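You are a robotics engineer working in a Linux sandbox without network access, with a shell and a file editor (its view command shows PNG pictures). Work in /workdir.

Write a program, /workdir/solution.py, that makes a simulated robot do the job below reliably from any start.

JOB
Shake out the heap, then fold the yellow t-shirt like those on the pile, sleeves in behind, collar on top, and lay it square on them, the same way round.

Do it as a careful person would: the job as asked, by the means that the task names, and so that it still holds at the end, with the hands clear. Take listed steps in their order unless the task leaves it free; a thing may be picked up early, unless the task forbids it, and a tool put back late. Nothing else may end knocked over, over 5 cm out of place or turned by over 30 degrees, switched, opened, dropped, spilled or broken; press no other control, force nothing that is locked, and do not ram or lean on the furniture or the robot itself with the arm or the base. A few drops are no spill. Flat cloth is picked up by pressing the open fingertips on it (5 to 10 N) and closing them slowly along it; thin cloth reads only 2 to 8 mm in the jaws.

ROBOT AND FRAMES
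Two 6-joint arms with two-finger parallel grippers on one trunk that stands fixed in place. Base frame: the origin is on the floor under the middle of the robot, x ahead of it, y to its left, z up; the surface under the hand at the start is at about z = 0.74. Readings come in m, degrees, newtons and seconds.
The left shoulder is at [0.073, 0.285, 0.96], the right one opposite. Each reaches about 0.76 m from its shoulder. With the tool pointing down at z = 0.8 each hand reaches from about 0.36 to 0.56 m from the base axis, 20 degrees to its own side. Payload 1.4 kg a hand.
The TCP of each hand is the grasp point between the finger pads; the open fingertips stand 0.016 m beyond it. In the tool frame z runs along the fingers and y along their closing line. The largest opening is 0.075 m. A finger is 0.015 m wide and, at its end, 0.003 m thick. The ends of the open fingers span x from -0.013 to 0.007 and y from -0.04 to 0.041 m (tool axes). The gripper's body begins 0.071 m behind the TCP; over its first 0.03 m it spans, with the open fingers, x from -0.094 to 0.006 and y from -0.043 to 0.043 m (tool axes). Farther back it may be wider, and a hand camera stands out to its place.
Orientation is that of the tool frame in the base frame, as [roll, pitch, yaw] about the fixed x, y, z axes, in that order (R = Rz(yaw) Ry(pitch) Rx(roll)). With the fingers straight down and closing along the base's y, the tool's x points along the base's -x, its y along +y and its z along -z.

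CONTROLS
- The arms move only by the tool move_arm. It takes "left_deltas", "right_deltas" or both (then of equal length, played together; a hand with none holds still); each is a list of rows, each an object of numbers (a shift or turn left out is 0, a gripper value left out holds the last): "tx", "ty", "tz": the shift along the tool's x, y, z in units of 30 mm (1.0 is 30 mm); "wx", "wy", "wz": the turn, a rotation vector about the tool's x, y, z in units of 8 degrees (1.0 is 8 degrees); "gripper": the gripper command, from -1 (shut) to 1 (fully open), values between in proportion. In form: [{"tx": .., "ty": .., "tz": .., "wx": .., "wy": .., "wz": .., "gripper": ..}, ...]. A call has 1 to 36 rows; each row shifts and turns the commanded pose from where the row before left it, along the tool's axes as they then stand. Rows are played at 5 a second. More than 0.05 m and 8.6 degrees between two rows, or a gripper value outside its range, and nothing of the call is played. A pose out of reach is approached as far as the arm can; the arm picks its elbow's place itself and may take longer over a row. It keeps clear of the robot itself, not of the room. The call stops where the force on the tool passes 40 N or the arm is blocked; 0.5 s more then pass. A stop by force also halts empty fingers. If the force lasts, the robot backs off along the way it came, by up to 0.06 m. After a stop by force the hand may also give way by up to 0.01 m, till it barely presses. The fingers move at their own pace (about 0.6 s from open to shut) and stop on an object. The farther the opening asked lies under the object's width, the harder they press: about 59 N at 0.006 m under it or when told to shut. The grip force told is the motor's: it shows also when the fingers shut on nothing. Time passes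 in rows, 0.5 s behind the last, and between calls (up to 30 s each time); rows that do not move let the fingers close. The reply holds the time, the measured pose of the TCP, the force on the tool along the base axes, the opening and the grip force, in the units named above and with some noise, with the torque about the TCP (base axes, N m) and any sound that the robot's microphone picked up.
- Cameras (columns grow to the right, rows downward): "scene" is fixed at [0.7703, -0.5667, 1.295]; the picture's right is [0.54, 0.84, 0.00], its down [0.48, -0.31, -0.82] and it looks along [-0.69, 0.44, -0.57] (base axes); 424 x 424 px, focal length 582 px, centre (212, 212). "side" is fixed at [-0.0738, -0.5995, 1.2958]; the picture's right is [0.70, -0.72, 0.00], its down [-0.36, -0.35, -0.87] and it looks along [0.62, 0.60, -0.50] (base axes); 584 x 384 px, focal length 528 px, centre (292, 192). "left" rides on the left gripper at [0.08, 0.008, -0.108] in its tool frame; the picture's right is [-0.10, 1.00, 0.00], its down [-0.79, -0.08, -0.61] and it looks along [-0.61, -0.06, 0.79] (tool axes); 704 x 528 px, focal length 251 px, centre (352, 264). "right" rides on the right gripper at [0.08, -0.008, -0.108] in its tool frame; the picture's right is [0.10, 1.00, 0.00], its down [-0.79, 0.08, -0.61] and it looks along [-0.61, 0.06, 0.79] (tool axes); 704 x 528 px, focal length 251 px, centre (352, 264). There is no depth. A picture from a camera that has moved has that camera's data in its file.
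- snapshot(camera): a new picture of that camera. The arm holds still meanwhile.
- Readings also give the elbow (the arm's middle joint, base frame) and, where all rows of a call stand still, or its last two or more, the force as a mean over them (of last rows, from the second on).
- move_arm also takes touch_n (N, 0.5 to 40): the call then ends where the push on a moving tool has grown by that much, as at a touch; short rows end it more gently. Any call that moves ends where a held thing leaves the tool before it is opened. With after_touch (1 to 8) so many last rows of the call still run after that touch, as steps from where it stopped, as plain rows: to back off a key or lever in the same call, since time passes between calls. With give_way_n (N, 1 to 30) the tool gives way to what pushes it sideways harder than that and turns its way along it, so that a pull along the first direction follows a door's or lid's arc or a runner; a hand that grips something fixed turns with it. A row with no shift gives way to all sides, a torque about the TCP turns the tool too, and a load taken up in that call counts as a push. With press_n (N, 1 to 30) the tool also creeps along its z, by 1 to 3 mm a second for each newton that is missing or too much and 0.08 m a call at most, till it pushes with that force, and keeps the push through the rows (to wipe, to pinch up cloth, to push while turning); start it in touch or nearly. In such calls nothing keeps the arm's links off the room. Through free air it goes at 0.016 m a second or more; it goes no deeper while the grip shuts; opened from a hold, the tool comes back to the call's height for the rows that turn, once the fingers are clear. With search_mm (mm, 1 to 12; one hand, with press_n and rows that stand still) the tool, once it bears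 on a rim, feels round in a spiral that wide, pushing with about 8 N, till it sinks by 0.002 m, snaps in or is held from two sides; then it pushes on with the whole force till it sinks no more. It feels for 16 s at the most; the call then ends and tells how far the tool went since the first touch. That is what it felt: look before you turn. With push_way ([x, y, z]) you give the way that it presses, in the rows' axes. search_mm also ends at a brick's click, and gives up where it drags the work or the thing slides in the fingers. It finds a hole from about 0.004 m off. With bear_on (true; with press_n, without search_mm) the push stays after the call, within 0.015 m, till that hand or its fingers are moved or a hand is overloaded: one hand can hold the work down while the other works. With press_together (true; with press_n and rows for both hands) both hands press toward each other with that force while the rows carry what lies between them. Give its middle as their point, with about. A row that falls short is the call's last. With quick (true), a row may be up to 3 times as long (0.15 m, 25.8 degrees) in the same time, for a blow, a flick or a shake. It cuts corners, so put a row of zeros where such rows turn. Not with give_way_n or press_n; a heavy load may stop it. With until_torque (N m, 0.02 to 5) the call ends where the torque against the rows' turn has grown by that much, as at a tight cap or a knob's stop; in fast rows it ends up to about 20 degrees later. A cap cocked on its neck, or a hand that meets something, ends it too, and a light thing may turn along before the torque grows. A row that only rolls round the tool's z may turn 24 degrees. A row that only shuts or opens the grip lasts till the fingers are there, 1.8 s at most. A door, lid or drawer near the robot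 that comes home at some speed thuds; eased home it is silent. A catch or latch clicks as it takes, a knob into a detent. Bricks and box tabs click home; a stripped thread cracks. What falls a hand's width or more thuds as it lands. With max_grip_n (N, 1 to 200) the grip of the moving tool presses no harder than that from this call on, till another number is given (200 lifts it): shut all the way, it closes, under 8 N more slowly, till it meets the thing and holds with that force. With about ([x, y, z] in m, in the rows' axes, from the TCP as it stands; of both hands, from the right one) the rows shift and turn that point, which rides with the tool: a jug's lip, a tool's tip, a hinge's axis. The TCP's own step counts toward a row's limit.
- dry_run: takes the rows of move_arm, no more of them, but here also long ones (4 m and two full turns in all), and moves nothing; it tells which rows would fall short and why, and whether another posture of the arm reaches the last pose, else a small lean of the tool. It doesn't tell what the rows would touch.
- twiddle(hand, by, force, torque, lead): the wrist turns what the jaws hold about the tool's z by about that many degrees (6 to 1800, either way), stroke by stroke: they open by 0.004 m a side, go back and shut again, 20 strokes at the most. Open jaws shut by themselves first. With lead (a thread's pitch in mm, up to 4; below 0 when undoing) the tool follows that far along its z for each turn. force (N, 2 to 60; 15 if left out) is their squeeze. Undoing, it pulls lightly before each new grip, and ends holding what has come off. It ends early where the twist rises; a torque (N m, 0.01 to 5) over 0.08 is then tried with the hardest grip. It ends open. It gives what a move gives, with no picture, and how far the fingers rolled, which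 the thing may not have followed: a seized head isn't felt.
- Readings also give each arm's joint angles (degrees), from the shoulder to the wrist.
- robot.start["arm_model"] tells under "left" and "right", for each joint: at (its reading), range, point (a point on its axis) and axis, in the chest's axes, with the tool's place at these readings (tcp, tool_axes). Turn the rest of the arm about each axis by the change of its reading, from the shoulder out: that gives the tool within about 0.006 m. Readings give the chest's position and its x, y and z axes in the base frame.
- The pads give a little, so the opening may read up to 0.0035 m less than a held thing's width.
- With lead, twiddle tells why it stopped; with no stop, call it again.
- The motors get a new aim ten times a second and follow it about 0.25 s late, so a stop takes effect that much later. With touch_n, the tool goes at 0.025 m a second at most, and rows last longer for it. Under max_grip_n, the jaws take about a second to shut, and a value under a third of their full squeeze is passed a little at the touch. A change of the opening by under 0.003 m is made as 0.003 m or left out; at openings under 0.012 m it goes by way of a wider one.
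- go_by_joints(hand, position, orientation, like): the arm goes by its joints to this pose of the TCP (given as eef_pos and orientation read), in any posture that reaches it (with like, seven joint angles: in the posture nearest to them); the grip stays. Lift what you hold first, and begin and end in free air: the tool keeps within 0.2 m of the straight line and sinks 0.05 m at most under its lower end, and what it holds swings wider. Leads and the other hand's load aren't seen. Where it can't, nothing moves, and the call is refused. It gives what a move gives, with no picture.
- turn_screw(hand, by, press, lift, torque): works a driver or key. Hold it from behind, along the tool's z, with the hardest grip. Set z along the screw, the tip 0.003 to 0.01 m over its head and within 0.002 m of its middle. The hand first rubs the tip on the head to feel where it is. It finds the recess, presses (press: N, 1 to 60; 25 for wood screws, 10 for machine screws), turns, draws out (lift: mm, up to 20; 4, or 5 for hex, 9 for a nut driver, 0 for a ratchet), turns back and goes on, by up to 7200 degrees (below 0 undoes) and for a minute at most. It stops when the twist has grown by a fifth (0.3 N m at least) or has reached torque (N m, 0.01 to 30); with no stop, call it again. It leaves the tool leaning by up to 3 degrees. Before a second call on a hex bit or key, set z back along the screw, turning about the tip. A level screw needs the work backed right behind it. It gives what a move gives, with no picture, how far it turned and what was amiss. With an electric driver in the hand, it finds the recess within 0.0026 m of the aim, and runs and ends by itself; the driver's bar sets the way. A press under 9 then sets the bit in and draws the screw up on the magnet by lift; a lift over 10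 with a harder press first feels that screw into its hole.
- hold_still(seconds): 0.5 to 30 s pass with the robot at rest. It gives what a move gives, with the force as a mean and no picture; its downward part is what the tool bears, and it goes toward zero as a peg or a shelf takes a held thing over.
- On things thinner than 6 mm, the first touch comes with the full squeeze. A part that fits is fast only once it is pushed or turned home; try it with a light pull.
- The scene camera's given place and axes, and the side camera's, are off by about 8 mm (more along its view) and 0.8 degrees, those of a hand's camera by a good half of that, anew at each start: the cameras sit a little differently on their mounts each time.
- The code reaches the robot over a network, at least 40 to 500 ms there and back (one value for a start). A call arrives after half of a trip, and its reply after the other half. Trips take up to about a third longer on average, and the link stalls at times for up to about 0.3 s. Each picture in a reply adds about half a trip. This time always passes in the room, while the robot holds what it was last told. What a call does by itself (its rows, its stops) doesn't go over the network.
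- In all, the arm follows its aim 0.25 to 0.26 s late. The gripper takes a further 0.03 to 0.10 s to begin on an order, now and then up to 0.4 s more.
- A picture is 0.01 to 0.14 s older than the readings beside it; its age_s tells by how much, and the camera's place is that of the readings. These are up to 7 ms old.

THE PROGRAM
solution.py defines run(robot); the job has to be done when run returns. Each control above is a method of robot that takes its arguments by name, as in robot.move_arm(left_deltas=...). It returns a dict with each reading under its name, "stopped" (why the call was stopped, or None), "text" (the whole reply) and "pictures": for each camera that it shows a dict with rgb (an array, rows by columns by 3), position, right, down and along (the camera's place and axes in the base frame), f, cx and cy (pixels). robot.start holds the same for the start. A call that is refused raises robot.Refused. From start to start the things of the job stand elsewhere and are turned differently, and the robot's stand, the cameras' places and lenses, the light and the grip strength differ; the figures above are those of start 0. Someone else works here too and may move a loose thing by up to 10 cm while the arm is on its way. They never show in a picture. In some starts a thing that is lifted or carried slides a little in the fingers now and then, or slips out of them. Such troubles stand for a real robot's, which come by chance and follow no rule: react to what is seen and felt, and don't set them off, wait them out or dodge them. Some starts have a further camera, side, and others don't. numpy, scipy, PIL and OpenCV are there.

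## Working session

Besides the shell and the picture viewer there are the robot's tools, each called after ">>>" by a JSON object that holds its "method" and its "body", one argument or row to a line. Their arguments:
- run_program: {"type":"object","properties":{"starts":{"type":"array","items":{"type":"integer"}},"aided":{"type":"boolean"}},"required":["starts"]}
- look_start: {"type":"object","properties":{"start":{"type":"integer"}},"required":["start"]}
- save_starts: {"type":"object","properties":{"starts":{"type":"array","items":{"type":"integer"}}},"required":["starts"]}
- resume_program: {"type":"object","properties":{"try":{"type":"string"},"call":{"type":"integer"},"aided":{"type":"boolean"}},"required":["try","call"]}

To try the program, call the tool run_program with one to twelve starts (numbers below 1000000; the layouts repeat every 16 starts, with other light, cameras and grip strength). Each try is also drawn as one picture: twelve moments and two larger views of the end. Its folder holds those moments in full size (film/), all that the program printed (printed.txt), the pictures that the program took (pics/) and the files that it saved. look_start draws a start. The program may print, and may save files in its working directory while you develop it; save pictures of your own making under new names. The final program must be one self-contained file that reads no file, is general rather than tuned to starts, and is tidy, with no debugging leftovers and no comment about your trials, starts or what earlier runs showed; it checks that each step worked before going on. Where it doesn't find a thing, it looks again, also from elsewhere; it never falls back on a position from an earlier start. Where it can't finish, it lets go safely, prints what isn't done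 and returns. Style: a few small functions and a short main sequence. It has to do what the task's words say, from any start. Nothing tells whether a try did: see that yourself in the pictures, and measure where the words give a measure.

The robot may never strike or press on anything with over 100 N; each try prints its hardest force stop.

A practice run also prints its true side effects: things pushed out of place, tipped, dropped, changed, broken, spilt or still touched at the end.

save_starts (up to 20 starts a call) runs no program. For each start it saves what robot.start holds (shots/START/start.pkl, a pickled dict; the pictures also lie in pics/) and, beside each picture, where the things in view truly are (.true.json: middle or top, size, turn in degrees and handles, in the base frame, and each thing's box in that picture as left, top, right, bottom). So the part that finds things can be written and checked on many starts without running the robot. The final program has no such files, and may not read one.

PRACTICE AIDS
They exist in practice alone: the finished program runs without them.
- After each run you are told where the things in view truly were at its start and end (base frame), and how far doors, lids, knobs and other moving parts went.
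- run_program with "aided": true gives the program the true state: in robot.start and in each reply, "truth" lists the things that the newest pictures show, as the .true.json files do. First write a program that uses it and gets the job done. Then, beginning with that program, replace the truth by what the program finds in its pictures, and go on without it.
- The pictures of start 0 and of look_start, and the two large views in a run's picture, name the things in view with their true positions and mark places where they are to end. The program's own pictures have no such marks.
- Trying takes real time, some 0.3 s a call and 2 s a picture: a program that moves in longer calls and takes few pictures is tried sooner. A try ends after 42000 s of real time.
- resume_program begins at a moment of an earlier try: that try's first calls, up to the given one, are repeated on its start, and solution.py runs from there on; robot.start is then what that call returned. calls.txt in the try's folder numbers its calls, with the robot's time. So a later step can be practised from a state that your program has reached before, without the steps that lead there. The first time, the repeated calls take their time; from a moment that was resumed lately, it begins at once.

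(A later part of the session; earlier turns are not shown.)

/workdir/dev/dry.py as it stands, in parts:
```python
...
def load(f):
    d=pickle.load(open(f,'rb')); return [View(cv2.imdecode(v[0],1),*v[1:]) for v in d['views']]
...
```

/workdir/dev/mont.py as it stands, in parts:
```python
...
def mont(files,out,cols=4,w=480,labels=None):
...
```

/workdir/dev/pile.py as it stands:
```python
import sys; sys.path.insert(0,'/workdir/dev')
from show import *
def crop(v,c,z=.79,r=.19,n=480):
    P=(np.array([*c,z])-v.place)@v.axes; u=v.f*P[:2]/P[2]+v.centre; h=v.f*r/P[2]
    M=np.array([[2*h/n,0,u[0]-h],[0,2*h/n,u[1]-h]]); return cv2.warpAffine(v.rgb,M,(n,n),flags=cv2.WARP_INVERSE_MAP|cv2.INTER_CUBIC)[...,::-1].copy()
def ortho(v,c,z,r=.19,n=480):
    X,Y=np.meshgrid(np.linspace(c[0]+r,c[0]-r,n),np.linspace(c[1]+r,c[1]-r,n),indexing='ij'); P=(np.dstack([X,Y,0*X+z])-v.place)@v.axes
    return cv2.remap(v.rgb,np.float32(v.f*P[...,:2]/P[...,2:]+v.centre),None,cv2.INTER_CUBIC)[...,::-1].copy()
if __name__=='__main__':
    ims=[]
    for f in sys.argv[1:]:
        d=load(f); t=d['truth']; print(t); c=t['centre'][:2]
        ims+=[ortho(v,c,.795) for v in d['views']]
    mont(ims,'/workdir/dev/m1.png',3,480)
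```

```bash
cd /workdir && cat > dev/widths.py <<'EOF'
import sys,re,glob
for run in sys.argv[1:]:
    for d in sorted(glob.glob('/workdir/runs/%s_*'%run)):
        out=[];cur=[]
        for l in open(d+'/log.txt'):
            m=re.search(r'shut (.*)',l)
            if m: cur.append('/'.join('%.1f'%(1e3*float(x)) for x in re.findall(r', (-?[\d.e-]+)\)',m.group(1))))
            m=re.search(r'stretch (\S+) (\S+)',l)
            if m: st=m.group(2)
            m=re.search(r'd(\d+)_after_(\S+)',l)
            if m and m.group(2)!='None': out.append('%s%s[%s %s]'%(m.group(1),m.group(2)[:2]+('!' if '!' in m.group(2) else ''),' '.join(cur),st if 'st' in dir() else '')); cur=[]; st=''
        print(d[-2:],' '.join(out))
EOF
python3 dev/widths.py 040 043; python3 dev/seq.py 043 -k=shake
```

```text
28 04sh[3.8 4.1 3.1 0.536] 07sh[3.6 4.3 4.1 0.397] 10sh[3.8 3.4 5.0 0.522] 11sl[4.3/4.1 0.428] 12fl[4.1/4.1 0.275]
29 04sh[6.1 3.5 4.6 0.478] 05sl[3.5/2.3 0.384] 08sh[4.1 2.3 4.9 0.461] 11sh[4.1 4.6 7.8 0.389] 14sh[2.9 1.7 3.5 0.514] 15sl[2.0/4.3 0.437] 16fl[4.1/3.8 0.298]
30 04sh[3.0 3.0 4.0 0.518] 05sl[2.3/5.0 0.404] 06fl[3.0/3.0 0.292] 07si[4.0/2.6 0.395] 08pi[4.0/6.6 ] 09of[3.6 ] 11sh![3.6 ]
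31 02sh![0.0 ] 05sh[4.2 3.9 4.2 0.505] 06sl[5.1/2.1 0.455] 07fl[3.9/3.9 0.272] 08si[1.8/3.9 0.397] 09pi[5.1/4.2 ] 10of[4.2 ] 13sh[6.9 3.6 3.3 0.471]
32 04sh[4.0 3.0 3.5 0.532] 05sl[3.2/3.7 0.449] 06fl[3.7/4.0 0.264] 07si[4.0/3.2 0.384] 08pi[5.7/8.0 ]
33 04sh[4.5 2.1 3.9 0.516] 07sh[2.1 4.5 4.5 0.465] 10sh[4.2 1.8 4.5 0.501] 11sl[2.4/4.5 0.457] 12fl[3.6/3.9 0.285] 13sl[3.9/4.2 0.401] 14fl![ ] 15fl[4.2/5.1 0.258]
34 04sh[6.1 3.4 2.4 0.489] 05sl[2.0/5.1 0.421] 06fl[3.7/3.4 0.278] 09sh[5.1 4.1 3.7 0.538] 12sh[3.1 3.7 5.1 0.488] 13sl[3.1/4.4 0.368]
35 04sh[3.0 3.6 3.9 0.486] 05sl[3.0/3.9 0.446] 06fl[3.6/3.9 0.285] 07si[3.6/3.9 0.395] 08pi[6.3/7.5 ] 09of[4.5 ] 12sh[3.6 4.8 3.6 0.466] 13sl[4.5/4.5 0.34]
36 04sh[3.6 4.0 4.0 0.48] 05sl[3.6/4.0 0.376] 08sh[1.6 3.6 4.0 0.456] 09fl[2.4/2.8 0.284] 10si[3.6/4.0 0.371] 11pi[6.0/6.8 ]
37 04sh[4.9 3.6 2.3 0.524] 05sl[3.9/3.9 0.404] 06fl[3.6/3.9 0.261] 07si[3.1/4.2 0.384] 08pi[4.9/7.0 ] 09of[4.2 ] 12sh[3.6 3.6 3.9 0.479]
38 04sh[3.8 4.5 5.1 0.391] 05sl[2.9/3.5 0.444] 06fl[4.8/3.8 0.285] 07si[3.8/4.5 0.382] 08pi[5.1/6.4 ] 09of[5.1 ] 12sh[5.1 2.2 4.2 0.51] 13sl[1.9/6.1 0.425] 14fl[3.2/3.2 0.277] 15si[3.8/4.2 0.384] 16pi[5.4/6.7 ]
39 04sh[3.2 2.3 2.9 0.525] 07sh[4.6 1.5 2.7 0.535] 10sh[4.4 4.2 4.2 0.433] 13sh[6.1 2.1 4.2 0.449]
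40 04sh[4.5 4.2 2.4 0.438] 05sl[4.8/3.9 0.349] 08sh[4.5 3.3 4.2 0.417] 11sh[2.1 4.8 4.2 0.407] 14sh[2.7 2.7 4.8 0.438] 17sh[4.8 4.5 4.2 0.443]
41 04sh[2.6 2.1 4.5 0.519] 07sh[3.7 3.4 4.2 0.452] 10sh[4.5 4.5 2.6 0.381] 11sl[3.2/2.2 0.411] 14sh[3.5 5.0 4.2 0.474] 15fl[4.3/4.2 0.262]
42 04sh[6.2 4.1 3.4 0.369] 05sl[3.4/4.5 0.4] 08sh[3.9 3.6 4.6 0.479] 11sh[4.1 2.7 4.1 0.473] 12sl[3.5/3.5 0.365] 15sh[2.2 4.1 3.6 0.445]
43 04sh[4.2 4.2 3.4 0.519] 05sl[4.2/3.8 0.408] 06fl[3.0/4.0 0.282] 07si[4.4/4.2 0.392] 08pi[4.9/6.5 ] 09of[2.3 ] 12sh[4.0 4.2 4.0 0.438] 15sh[3.6 4.4 3.0 0.479] 16fl[3.6/2.7 0.309]
44 02sh![ ] 05sh[3.4 4.0 2.9 0.508] 08sh[5.0 2.2 4.5 0.507] 09sl[1.9/3.7 0.408] 10fl[3.8/3.8 0.255] 13sh[3.5 5.3 4.3 0.459] 14sl![0.0/5.1 ] 15sl[2.1/5.0 0.375]
45 04sh[5.0 3.5 3.2 0.513] 05sl[3.3/4.8 0.413] 06fl[3.9/4.5 0.246] 09sh[4.2 3.7 3.4 0.524] 12sh[4.6 3.7 4.1 0.443] 15sh[3.6 3.5 2.7 0.529]
46 04sh[2.4 3.5 3.8 0.523] 05sl[3.8/4.6 0.411] 08sh[3.8 4.6 4.6 0.508] 09sl[3.8/4.9 0.405] 10fl[2.4/3.8 0.304] 11si[2.4/3.5 0.404] 12pi[7.0/6.6 ]
47 04sh[4.9 4.1 4.1 0.5] 05sl[1.9/5.4 0.414] 06fl[3.5/4.3 0.268] 07sl![ ] 08sl![ ] 09sl![1.1/5.4 ] 12sh[4.1 3.0 4.1 0.501] 13sl[2.7/3.0 0.403] 14fl[4.1/3.5 0.271] 15si[4.3/4.1 0.39]
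48 04sh[3.8 4.7 1.7 0.436] 05fl[4.4/3.2 0.276] 06sl[3.2/3.4 0.489] 09sh[4.9 3.6 1.9 0.527] 12sh[3.2 4.7 4.0 0.493] 13sl[2.9/2.9 0.384]
49 04sh[2.9 1.9 2.6 0.424] 07sh[2.6 5.1 3.8 0.469] 10sh[3.8 2.9 1.9 0.438] 11fl[3.8/6.1 0.307] 14sh[3.5 3.5 3.8 0.46]
50 04sh[4.6 3.7 3.5 0.509] 05sl[3.1/4.0 0.419] 06fl[4.0/3.3 0.264] 07si[2.4/3.5 0.39] 08pi[4.8/4.8 ] 09of[2.0 ] 11sh![4.6 ] 14sh[5.1 3.7 4.4 0.445] 15fl[3.3/3.3 0.297]
51 04sh[4.3 4.4 4.3 0.456] 05fl[3.6/3.7 0.283] 06sl[4.1/3.2 0.427] 07fl[4.4/3.1 0.275] 08si[3.6/4.3 0.393] 09pi[7.3/6.5 ]
```

View /workdir/dev/m1.png

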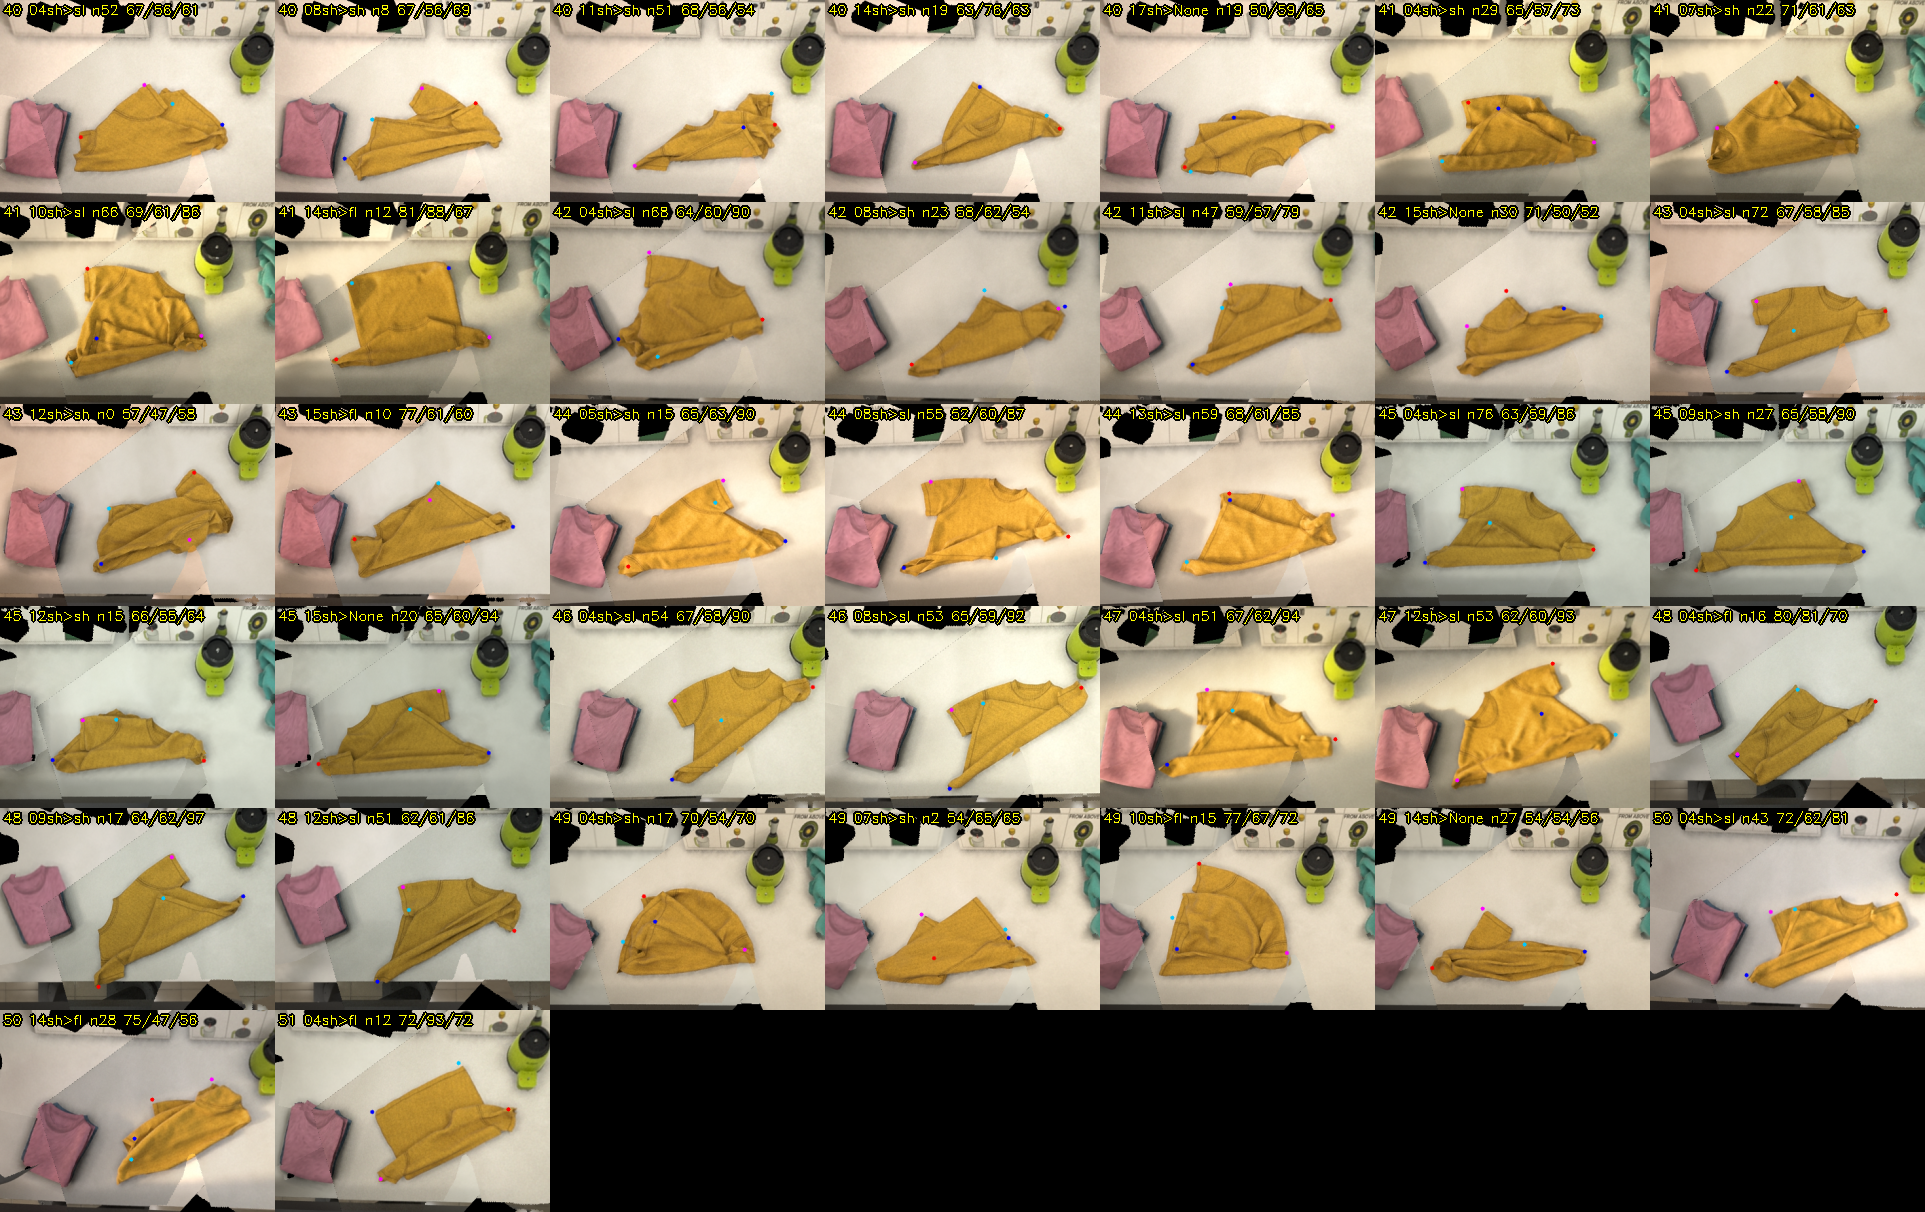

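```bash
cd /workdir && cat dev/tips2.py; cat dev/pile.py | head -40; head -40 runs/043_start40*/log.txt | cut -c1-330
```

```text
"""tips2.py RUN.. [-t=mm]: trailing-end pinches thinner than t"""
import sys; sys.path.insert(0,'/workdir/dev')
from pile import *
import re
ims=[];labs=[]; opt=dict(a[1:].split('=') for a in sys.argv[1:] if a[0]=='-'); W=[]
for d in sum((sorted(glob.glob('/workdir/runs/%s*'%d)) for d in sys.argv[1:] if d[0]!='-'),[]):
    f=None
    for l in open(d+'/log.txt'):
        m=re.search(r'(d\d+_\S+) call',l)
        if m: f=m.group(1)
        if 'pressed' in l: P=eval(l.split('pressed')[1])
        if 'shut' in l and (f.endswith('tip') or 'a' in opt):
            for h,w in eval(l.split('shut')[1]):
                W.append(w)
                if w>float(opt.get('t',2.1))/1e3: continue
                D=load(d+'/'+f+'.pkl'); p=P[h][2]; v=D['views'][0 if h=='right' or f.endswith('tip') else 1]; im=ortho(v,p[:2],.743,.1,400); cv2.circle(im,(200,200),4,(255,0,0),-1); a=tool_at(h,joints_for(h,np.array(p)))[1][:,1]*30
                cv2.line(im,(int(200-a[1]),int(200-a[0])),(int(200+a[1]),int(200+a[0])),(255,0,0),1); ims.append(im); labs.append('%s %s %s %.1f'%(d.split('start')[-1],f[:3],h[0],w*1e3)); print(labs[-1],P[h][:2],np.round(p,2),'cam',v.place.round(2))
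print(len(W)); mont(ims,'/workdir/dev/m1.png',min(len(ims),8),235,labs)
import sys; sys.path.insert(0,'/workdir/dev')
from show import *
def crop(v,c,z=.79,r=.19,n=480):
    P=(np.array([*c,z])-v.place)@v.axes; u=v.f*P[:2]/P[2]+v.centre; h=v.f*r/P[2]
    M=np.array([[2*h/n,0,u[0]-h],[0,2*h/n,u[1]-h]]); return cv2.warpAffine(v.rgb,M,(n,n),flags=cv2.WARP_INVERSE_MAP|cv2.INTER_CUBIC)[...,::-1].copy()
def ortho(v,c,z,r=.19,n=480):
    X,Y=np.meshgrid(np.linspace(c[0]+r,c[0]-r,n),np.linspace(c[1]+r,c[1]-r,n),indexing='ij'); P=(np.dstack([X,Y,0*X+z])-v.place)@v.axes
    return cv2.remap(v.rgb,np.float32(v.f*P[...,:2]/P[...,2:]+v.centre),None,cv2.INTER_CUBIC)[...,::-1].copy()
if __name__=='__main__':
    ims=[]
    for f in sys.argv[1:]:
        d=load(f); t=d['truth']; print(t); c=t['centre'][:2]
        ims+=[ortho(v,c,.795) for v in d['views']]
    mont(ims,'/workdir/dev/m1.png',3,480)
  21.6    32 cal 1560
  34.0    43 d01_after_None call 28 open 0.18 own [[0.382, -0.315, 0.741], [0.332, -0.335, 0.742], [0.222, -0.317, 0.741], [0.378, -0.25, 0.741]] neck [0.308, -0.307, 0.796] top 0.857
  43.2    73 pressed {'right': ((10.0), 5.2, [0.402, -0.323, 0.74, 0.0, 0.0, -0.0])}
  47.2   190 shut [('right', 0.0045)]
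  56.9   423 d02_tip call 35 open 0.22 own [[0.33, -0.407, 0.922], [0.349, -0.407, 0.742], [0.289, -0.319, 0.741], [0.343, -0.387, 0.756]] neck [0.32, -0.247, 0.744] top 0.961
  60.2   504 pressed {'left': ((10.7), 1.9, [0.268, -0.217, 0.74, 16.219, -0.0, -0.0])}
  65.0   635 shut [('left', 0.0042)]
  76.7   921 d03_tip call 42 open 0.18 own [[0.362, -0.215, 0.742], [0.325, -0.112, 0.742], [0.372, 0.024, 0.908], [0.345, -0.043, 0.741]] neck [0.371, -0.003, 0.98] top 1.028
  79.9  1002 pressed {'right': ((10.2), 7.0, [0.361, -0.204, 0.74, 0.0, 0.0, 0.0])}
  88.8  1222 shut [('right', 0.0024)]
  93.1  1298 stretch 0.405 0.396 1.9
  94.1  1317 stretch 0.43 0.413 2.3
  95.1  1334 stretch 0.455 0.426 2.5
  96.0  1351 stretch 0.48 0.438 3.9
 122.2  1564 d04_after_shake call 59 open 0.54 own [[0.357, -0.48, 0.742], [0.421, -0.327, 0.742], [0.319, -0.047, 0.742], [0.479, -0.241, 0.749]] neck [0.287, -0.079, 0.77] top 0.779
 122.2  1564 area 0.076 whole 0.39 -6 near 0.67 14 far 0.56 -137 top 0.61 69 stray 0.120
 122.2  1564 neckline [0.039 0.064 0.053]
 129.4  1584 pressed {'left': ((9.5), 4.6, [0.224, -0.06, 0.74, -11.709, -0.148, 0.498]), 'right': ((8.0), 7.4, [0.462, -0.256, 0.74, 0.0, -0.0, -0.0])}
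 137.9  1759 shut [('left', 0.0048), ('right', 0.0039)]
 143.8  1859 stretch 0.333 0.323 1.5
 144.7  1872 stretch 0.358 0.338 2.3
 145.6  1887 stretch 0.383 0.349 4.7
 170.5  2042 d05_after_sleeves call 75 open 0.75 own [[0.255, -0.389, 0.75], [0.232, -0.121, 0.744], [0.477, -0.09, 0.741], [0.593, -0.397, 0.749]] neck [0.566, -0.145, 0.742] top 0.787
 170.5  2042 area 0.108 whole 0.54 15 near 0.65 6 far 0.65 178 top 0.56 30 stray 0.141
 170.5  2042 neckline [0.018 0.015 0.013]
 181.4  2056 pressed {'right': ((9.0), 6.0, [0.561, -0.088, 0.74, 13.232, -0.0, -0.0])}
 190.2  2163 shut [('right', 0.0045)]
 200.0  2263 d06_tip call 82 open 0.21 own [[0.335, -0.188, 0.742], [0.344, -0.228, 0.744], [0.339, -0.405, 0.811], [0.298, -0.299, 0.741]] neck [0.347, -0.438, 0.878] top 0.958
 203.1  2294 pressed {'left': ((11.0), 2.8, [0.275, -0.192, 0.74, 11.732, 0.0, 0.0])}
 207.5  2359 shut [('left', 0.0033)]
 219.2  2520 d07_tip call 89 open 0.2 own [[0.324, 0.05, 0.928], [0.327, 0.038, 0.896], [0.394, -0.113, 0.741], [0.348, -0.032, 0.751]] neck [0.265, -0.129, 0.742] top 1.029
 222.5  2556 pressed {'right': ((9.7), 10.2, [0.312, -0.183, 0.74, 0.0, 0.0, -0.0])}
 231.3  2790 shut [('right', 0.0042)]
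 236.0  2899 stretch 0.405 0.392 0.1
 237.2  2929 stretch 0.43 0.405 1.6
 238.1  2950 stretch 0.455 0.417 3.2
 265.1  3264 d08_after_shake call 105 open 0.48 own [[0.252, -0.014, 0.743], [0.373, -0.097, 0.746], [0.422, -0.413, 0.744], [0.469, -0.249, 0.75]] neck [0.339, -0.454, 0.742] top 0.777
 265.1  3264 area 0.066 whole 0.40 -37 near 0.67 16 far 0.56 148 top 0.69 -55 stray 0.119
 265.1  3264 neckline [0.011 0.01  0.005]
 275.9  3284 pressed {'right': ((8.6), 8.0, [0.361, -0.121, 0.74, 0.0, 0.0, -0.0])}
```

```bash
cd /workdir && cat > dev/tips3.py <<'EOF'
"""tips3.py RUNDIRPREFIX..: whole views before the trailing-end pinches, with truth corners and the pinch"""
import sys; sys.path.insert(0,'/workdir/dev')
from pile import *
import re
ims=[];labs=[]; opt=dict(a[1:].split('=') for a in sys.argv[1:] if a[0]=='-'); COL=[(255,0,0),(255,200,0),(0,0,255),(255,0,255),(0,255,0)]
for d in sum((sorted(glob.glob('/workdir/runs/%s*'%d)) for d in sys.argv[1:] if d[0]!='-'),[]):
    f=None
    for l in open(d+'/log.txt'):
        m=re.search(r'(d\d+_\S+) call',l)
        if m: f=m.group(1)
        if 'pressed' in l: P=eval(l.split('pressed')[1])
        if 'shut' in l and f.endswith('tip'):
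            for h,w in eval(l.split('shut')[1]):
                if opt.get('h',h[0])!=h[0]: continue
                D=load(d+'/'+f+'.pkl'); p=P[h][2]; v=D['views'][0]; c=np.array([.34,p[1]+(.09 if h=='right' else -.09)]); r=.17; im=ortho(v,c,.743,r,400)
                px=lambda q:(int(200-(q[1]-c[1])/r*200),int(200-(q[0]-c[0])/r*200))
                cv2.circle(im,px(p),20,(255,255,255),2); t=D['truth']
                if t:
                    for q,col in zip(t['own_corners']+[t['neck']],COL): cv2.circle(im,px(q),6,col,-1 if q[2]<.77 else 1)
                ims.append(im); labs.append('%s %s %s %.1f'%(d.split('start')[-1][:3],f[:3],h[0],w*1e3))
mont(ims,'/workdir/dev/m1.png',min(len(ims),int(opt.get('c',8))),int(opt.get('w',240)),labs)
EOF
python3 dev/tips3.py 043_start40 043_start49 043_start41 043_start42 043_start46 043_start47
```

```text
(no output)
```

View /workdir/dev/m1.png

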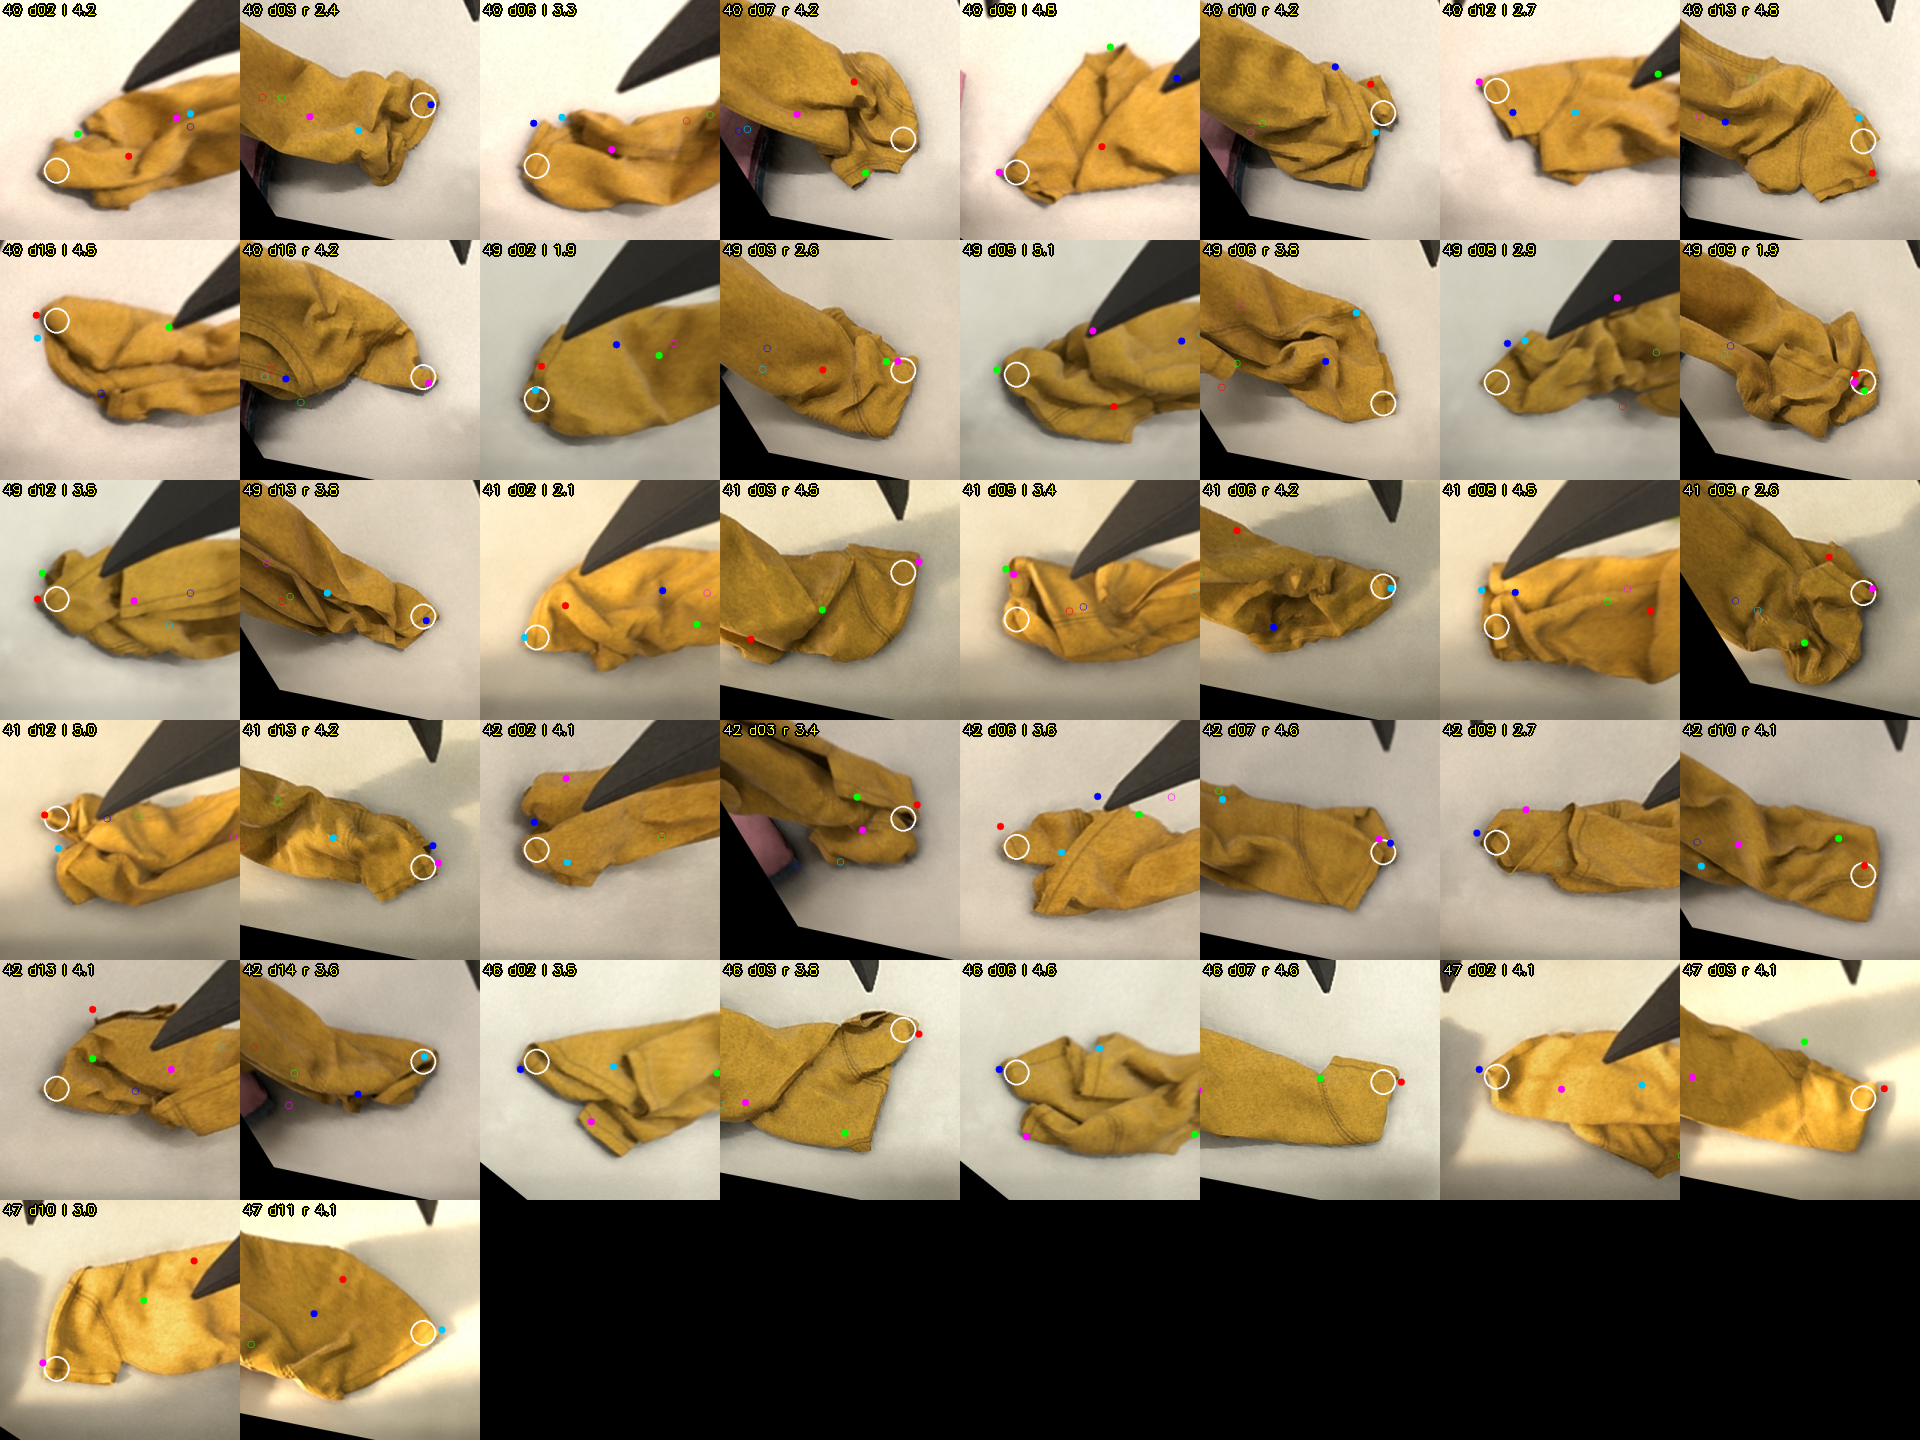

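```bash
cd /workdir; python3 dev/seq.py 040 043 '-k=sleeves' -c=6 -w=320
```

```text
(no output)
```

View /workdir/dev/m1.png

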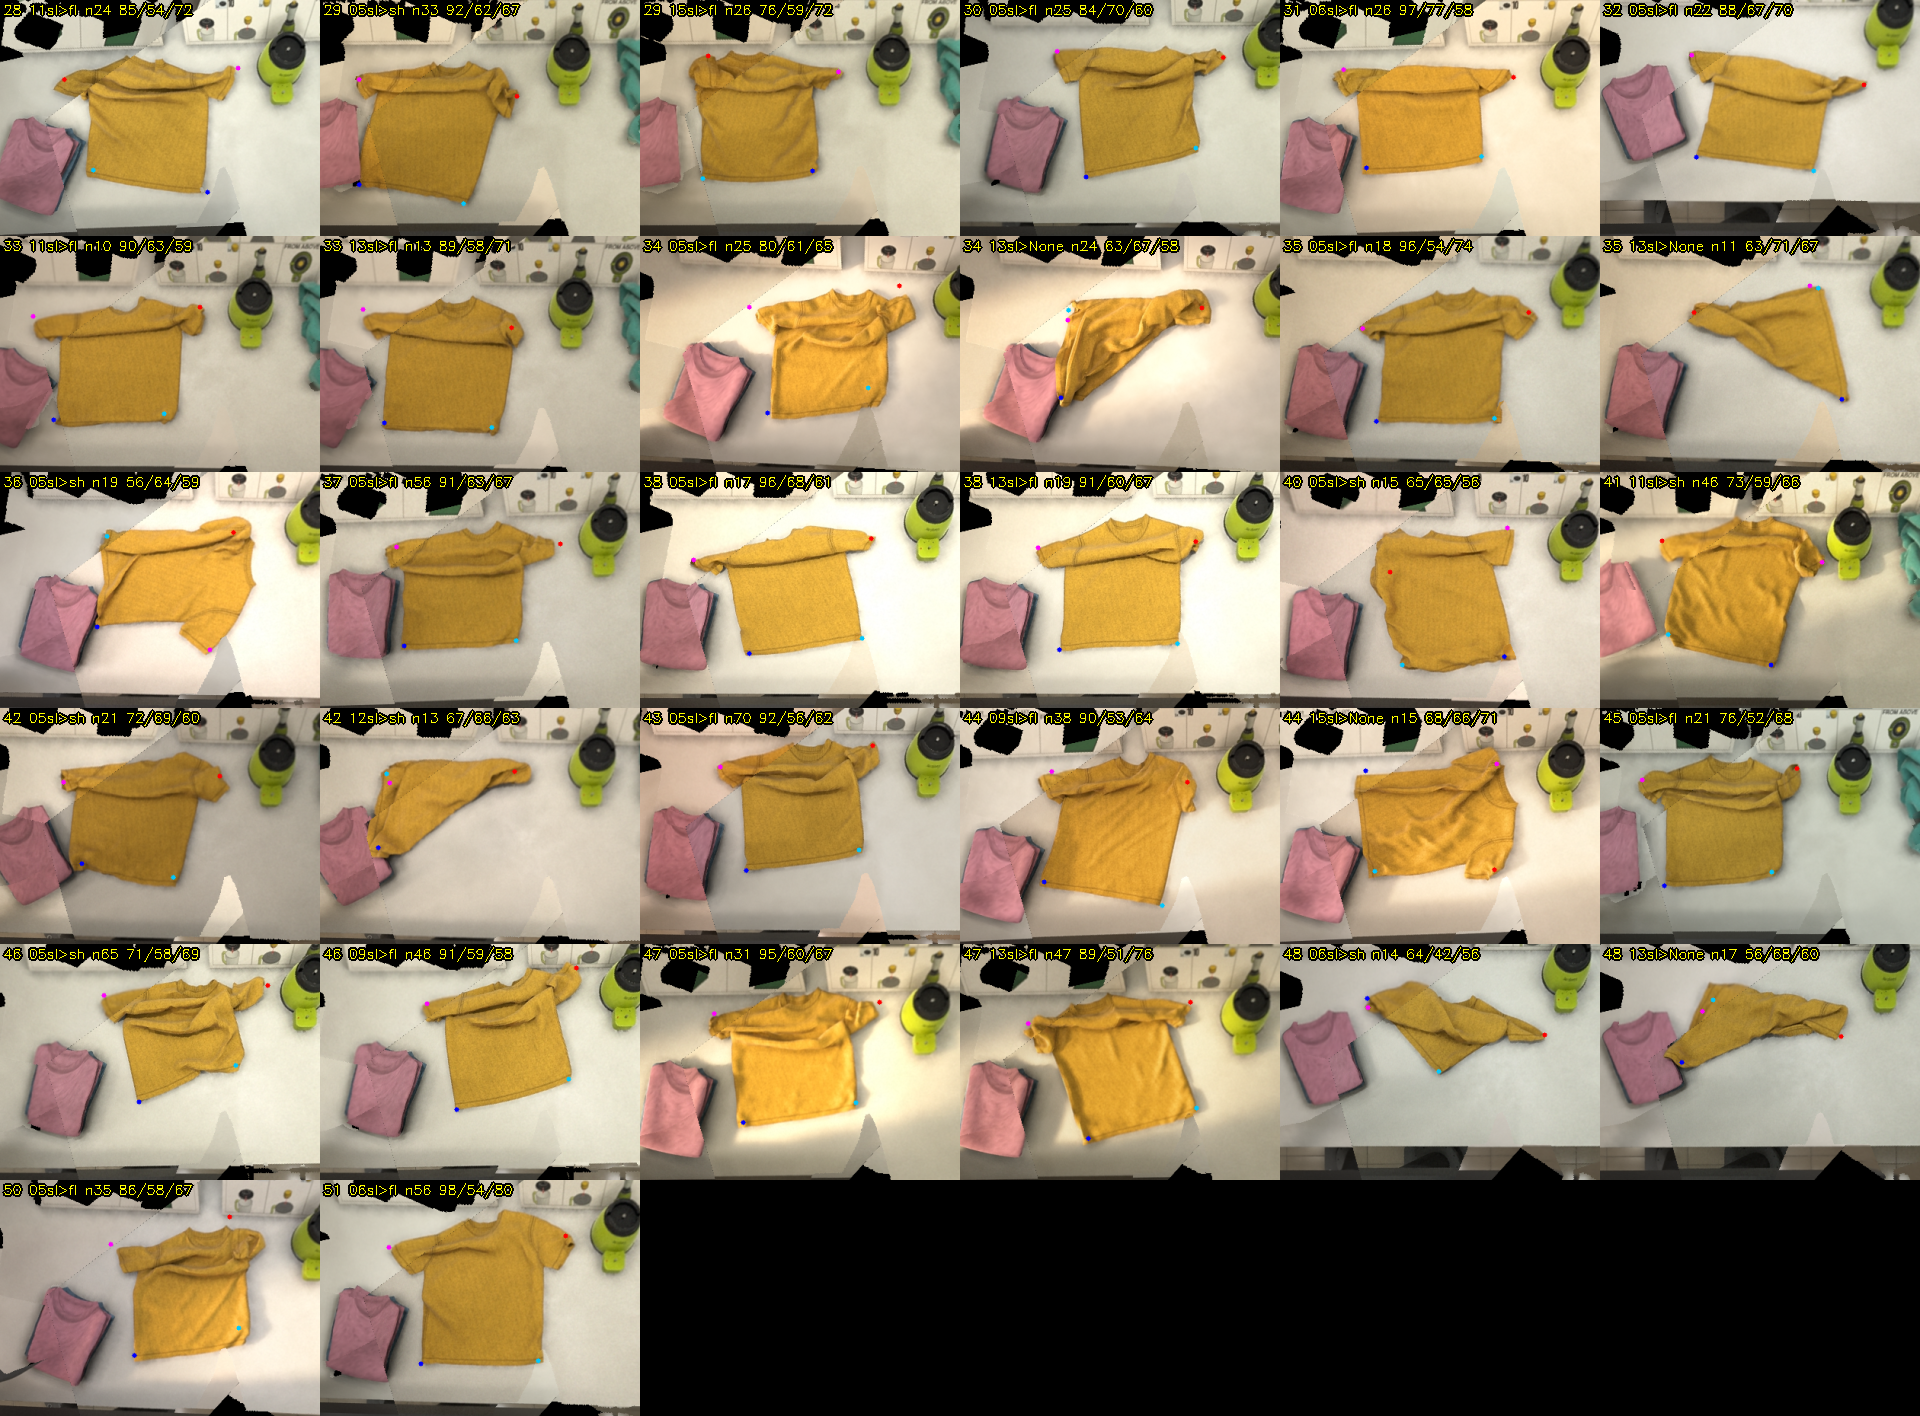

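```bash
cd /workdir && cat > dev/chain.py <<'EOF'
"""what each hand held at each regrasp, and how far behind the tip the corners lay"""
import sys; sys.path.insert(0,'/workdir/dev')
import re,glob,pickle,numpy as np
N=['H','h','s','S','N']  # blue, lightblue, red, magenta, neck ; capital = left side when face up
for d in sum((sorted(glob.glob('/workdir/runs/%s*'%d)) for d in sys.argv[1:] if d[0]!='-'),[]):
    f=None; out=[]; st=''
    for l in open(d+'/log.txt'):
        m=re.search(r'(d\d+_\S+) call',l)
        if m:
            f=m.group(1)
            if 'after_shake' in f: print(d[-2:],f[:3],' | '.join(out),'=>',st); out=[]
        m=re.search(r'stretch \S+ (\S+)',l)
        if m: st=m.group(1)
        if 'pressed' in l and f.endswith('tip'):
            P=eval(l.split('pressed')[1]); h=list(P)[0]; p=np.array(P[h][2]); D=pickle.load(open(d+'/'+f+'.pkl','rb')); t=D['truth']
            C=np.array(t['own_corners']+[t['neck']]); o=D['pose']['left' if h=='right' else 'right']; dist=np.linalg.norm(C-o[:3],axis=1)
            held=''.join('%s%d'%(N[i],dist[i]*100) for i in np.argsort(dist) if dist[i]<.11) or 'x'
            s=1 if h=='left' else -1; back=(p[1]*s+.02-C[:,1]*s)+(C[:,2]-.74)
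            out.append('%-8s L%.2f %-16s'%(held,abs(p[1]-o[1])+.02+o[2]-.74,' '.join('%s%d'%(N[i],back[i]*100) for i in np.argsort(back) if back[i]<.12)))
EOF
python3 dev/chain.py 040 043
```

```text
28 d04 S1       L0.43 s3 h5            | s3       L0.52 H0 S9            => 0.536
28 d07 N2       L0.41 h2 H3 s8         | h5       L0.46 N4 S9 s10        => 0.397
28 d10 H2       L0.53 s2               | s1       L0.56 H0               => 0.522
29 d04 s1       L0.53 H0 S9            | H0       L0.52 s0               => 0.478
29 d08 S3       L0.43 s2 h6 H9         | s1       L0.55 H2 S3            => 0.461
29 d11 s2       L0.52 H2 S2            | S3H6     L0.43 s4               => 0.389
29 d14 H2       L0.56 s1 N9            | s2       L0.57 H0 S9            => 0.514
30 d04 s1       L0.51 H-1 S4           | H2       L0.55 s2 N11           => 0.518
30 d11  => 0.395
31 d02  => 
31 d05 s3       L0.52 H0 S11           | H3       L0.59 s0 N11           => 0.505
31 d13 S10      L0.35 h2 H9            | h5       L0.55 S0 N11           => 0.471
32 d04 s1       L0.47 H0 S8            | H2       L0.53 s0 N8            => 0.532
33 d04 S1       L0.48 h0 s5            | h2       L0.56 S1               => 0.516
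33 d07 h2       L0.52 N3 S7            | N1       L0.50 h2               => 0.465
33 d10 N2       L0.46 h0 H2            | H1       L0.56 s7 N9            => 0.501
34 d04 s4       L0.53 H-1 S9           | H5       L0.49 s1 S10           => 0.489
34 d09 S3       L0.44 h-1 s-1 H8       | h3s3     L0.47 S3               => 0.538
34 d12 s4       L0.52 H-1 S3           | H2       L0.54 s4 N9            => 0.488
35 d04 s0       L0.47 H-1 S2           | H3       L0.59 s3               => 0.486
35 d12 H1       L0.54 s5 N5            | s6       L0.53 H1               => 0.466
36 d04 s4       L0.51 H0 S9            | H1       L0.51 s1 N10           => 0.48
36 d08 h3       L0.54 S0               | S1       L0.48 s2 h3 H7         => 0.456
37 d04 s2       L0.53 H2               | H1       L0.54 s0               => 0.524
37 d12 x        L0.33 h1 s8 H9         | h0       L0.58 S8 N9            => 0.479
38 d04 s1       L0.52 S0 H3            | S1       L0.46 s2 h9            => 0.391
38 d12 N6       L0.49 H0               | H2       L0.56 s3 N8            => 0.51
39 d04 S0       L0.43 s1 h5            | s0       L0.53 H0               => 0.525
39 d07 s3       L0.48 H1 S9 h10        | H4       L0.60 s0 N10           => 0.535
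39 d10 H1       L0.53 s5 N6            | N1       L0.47 H0 h6            => 0.433
39 d13 N2       L0.39 h1 H5            | h5       L0.48 N3               => 0.449
40 d04 H3       L0.43 N5               | N4       L0.47 H1 h11           => 0.438
40 d08 N6       L0.46 H1 h6            | H10      L0.45 N7 s9            => 0.417
40 d11 h2       L0.55 S0               | S2       L0.46 h3 s3 H10        => 0.407
40 d14 s1       L0.53 S0 H4            | S1       L0.51 s1 h2            => 0.438
40 d17 S1       L0.49 h0 s0 H11        | s1h3     L0.49 S1               => 0.443
41 d04 S1       L0.46 h0 s6            | h1       L0.55 S0               => 0.519
41 d07 h1       L0.47 N1 S2            | N6       L0.53 h1               => 0.452
41 d10 S1N3     L0.41 h0 H5            | h4H10    L0.44 S0 s7 N10        => 0.381
41 d14 S2       L0.45 s2 h2            | s1       L0.53 S1 H2            => 0.474
42 d04 s1       L0.41 H2 S6 h6         | h6       L0.41 s0 S7 N8         => 0.369
42 d08 S6       L0.45 s0 h8            | s1       L0.55 H1 S4            => 0.479
42 d11 s4       L0.53 H0 S6            | H2       L0.51 s2 N5            => 0.473
42 d15 h4       L0.46 s7 N7            | N2       L0.48 h4 H11           => 0.445
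43 d04 s1       L0.52 H0 S6            | H2       L0.53 s1 N10           => 0.519
43 d12 N5       L0.42 H4 S9 h11        | H3       L0.48 N4 s9 S11        => 0.438
43 d15 H1       L0.48 s3 N7            | s7N7     L0.47 H1 h4            => 0.479
44 d02  => 
44 d05 S2       L0.44 s1 h5            | s2       L0.53 H0               => 0.508
44 d08 s0       L0.50 H1               | H1       L0.55 s1 N7            => 0.507
44 d13 S5       L0.44 h1               | h1       L0.52 S0 N10           => 0.459
45 d04 s1       L0.52 H0 S11           | H1       L0.49 s1 N9            => 0.513
45 d09 S4       L0.42 s0 h2 H8         | s1       L0.54 H1               => 0.524
45 d12 s1       L0.49 H3 S4            | H3S4     L0.46 s5               => 0.443
45 d15 H1       L0.51 s0 N10           | s2       L0.58 H0               => 0.529
46 d04 s0       L0.53 H0 S9            | H3       L0.58 s0 N10           => 0.523
46 d08 s1       L0.52 H0 S3            | H2       L0.61 s0 N11           => 0.508
47 d04 s2       L0.53 H0 S11           | H2       L0.56 s0 N10           => 0.5
47 d12 h1       L0.55 S1               | S1       L0.54 h0               => 0.501
48 d04 s1       L0.43 S1 H2            | x        L0.41 s1 h4            => 0.436
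48 d09 S1H3     L0.48 s0               | s2       L0.54 H0 S4            => 0.527
48 d12 s1       L0.52 H0 S9            | H2       L0.52 s2 N8            => 0.493
49 d04 S2       L0.43 h2 s2            | h8       L0.46 S3 N4            => 0.424
49 d07 h6       L0.49 N0               | N2       L0.49 h6 H10           => 0.469
49 d10 N2       L0.46 H5 h7            | H7       L0.47 N1 s5 S6         => 0.438
49 d14 H5       L0.45 N0 s0            | N1s2     L0.47 H1               => 0.46
50 d04 s4       L0.48 H0 S6            | H3       L0.54 s1               => 0.509
50 d11  => 0.39
50 d14 N3S10    L0.48 h2 H7            | h3H10    L0.49 N8 S8            => 0.445
51 d04 s1       L0.46 S0 H5            | S2       L0.52 s2 h10           => 0.456
```

```bash
cd /workdir; python3 dev/seq.py 040 '-k=shake' -c=6 -w=320
```

```text
(no output)
```

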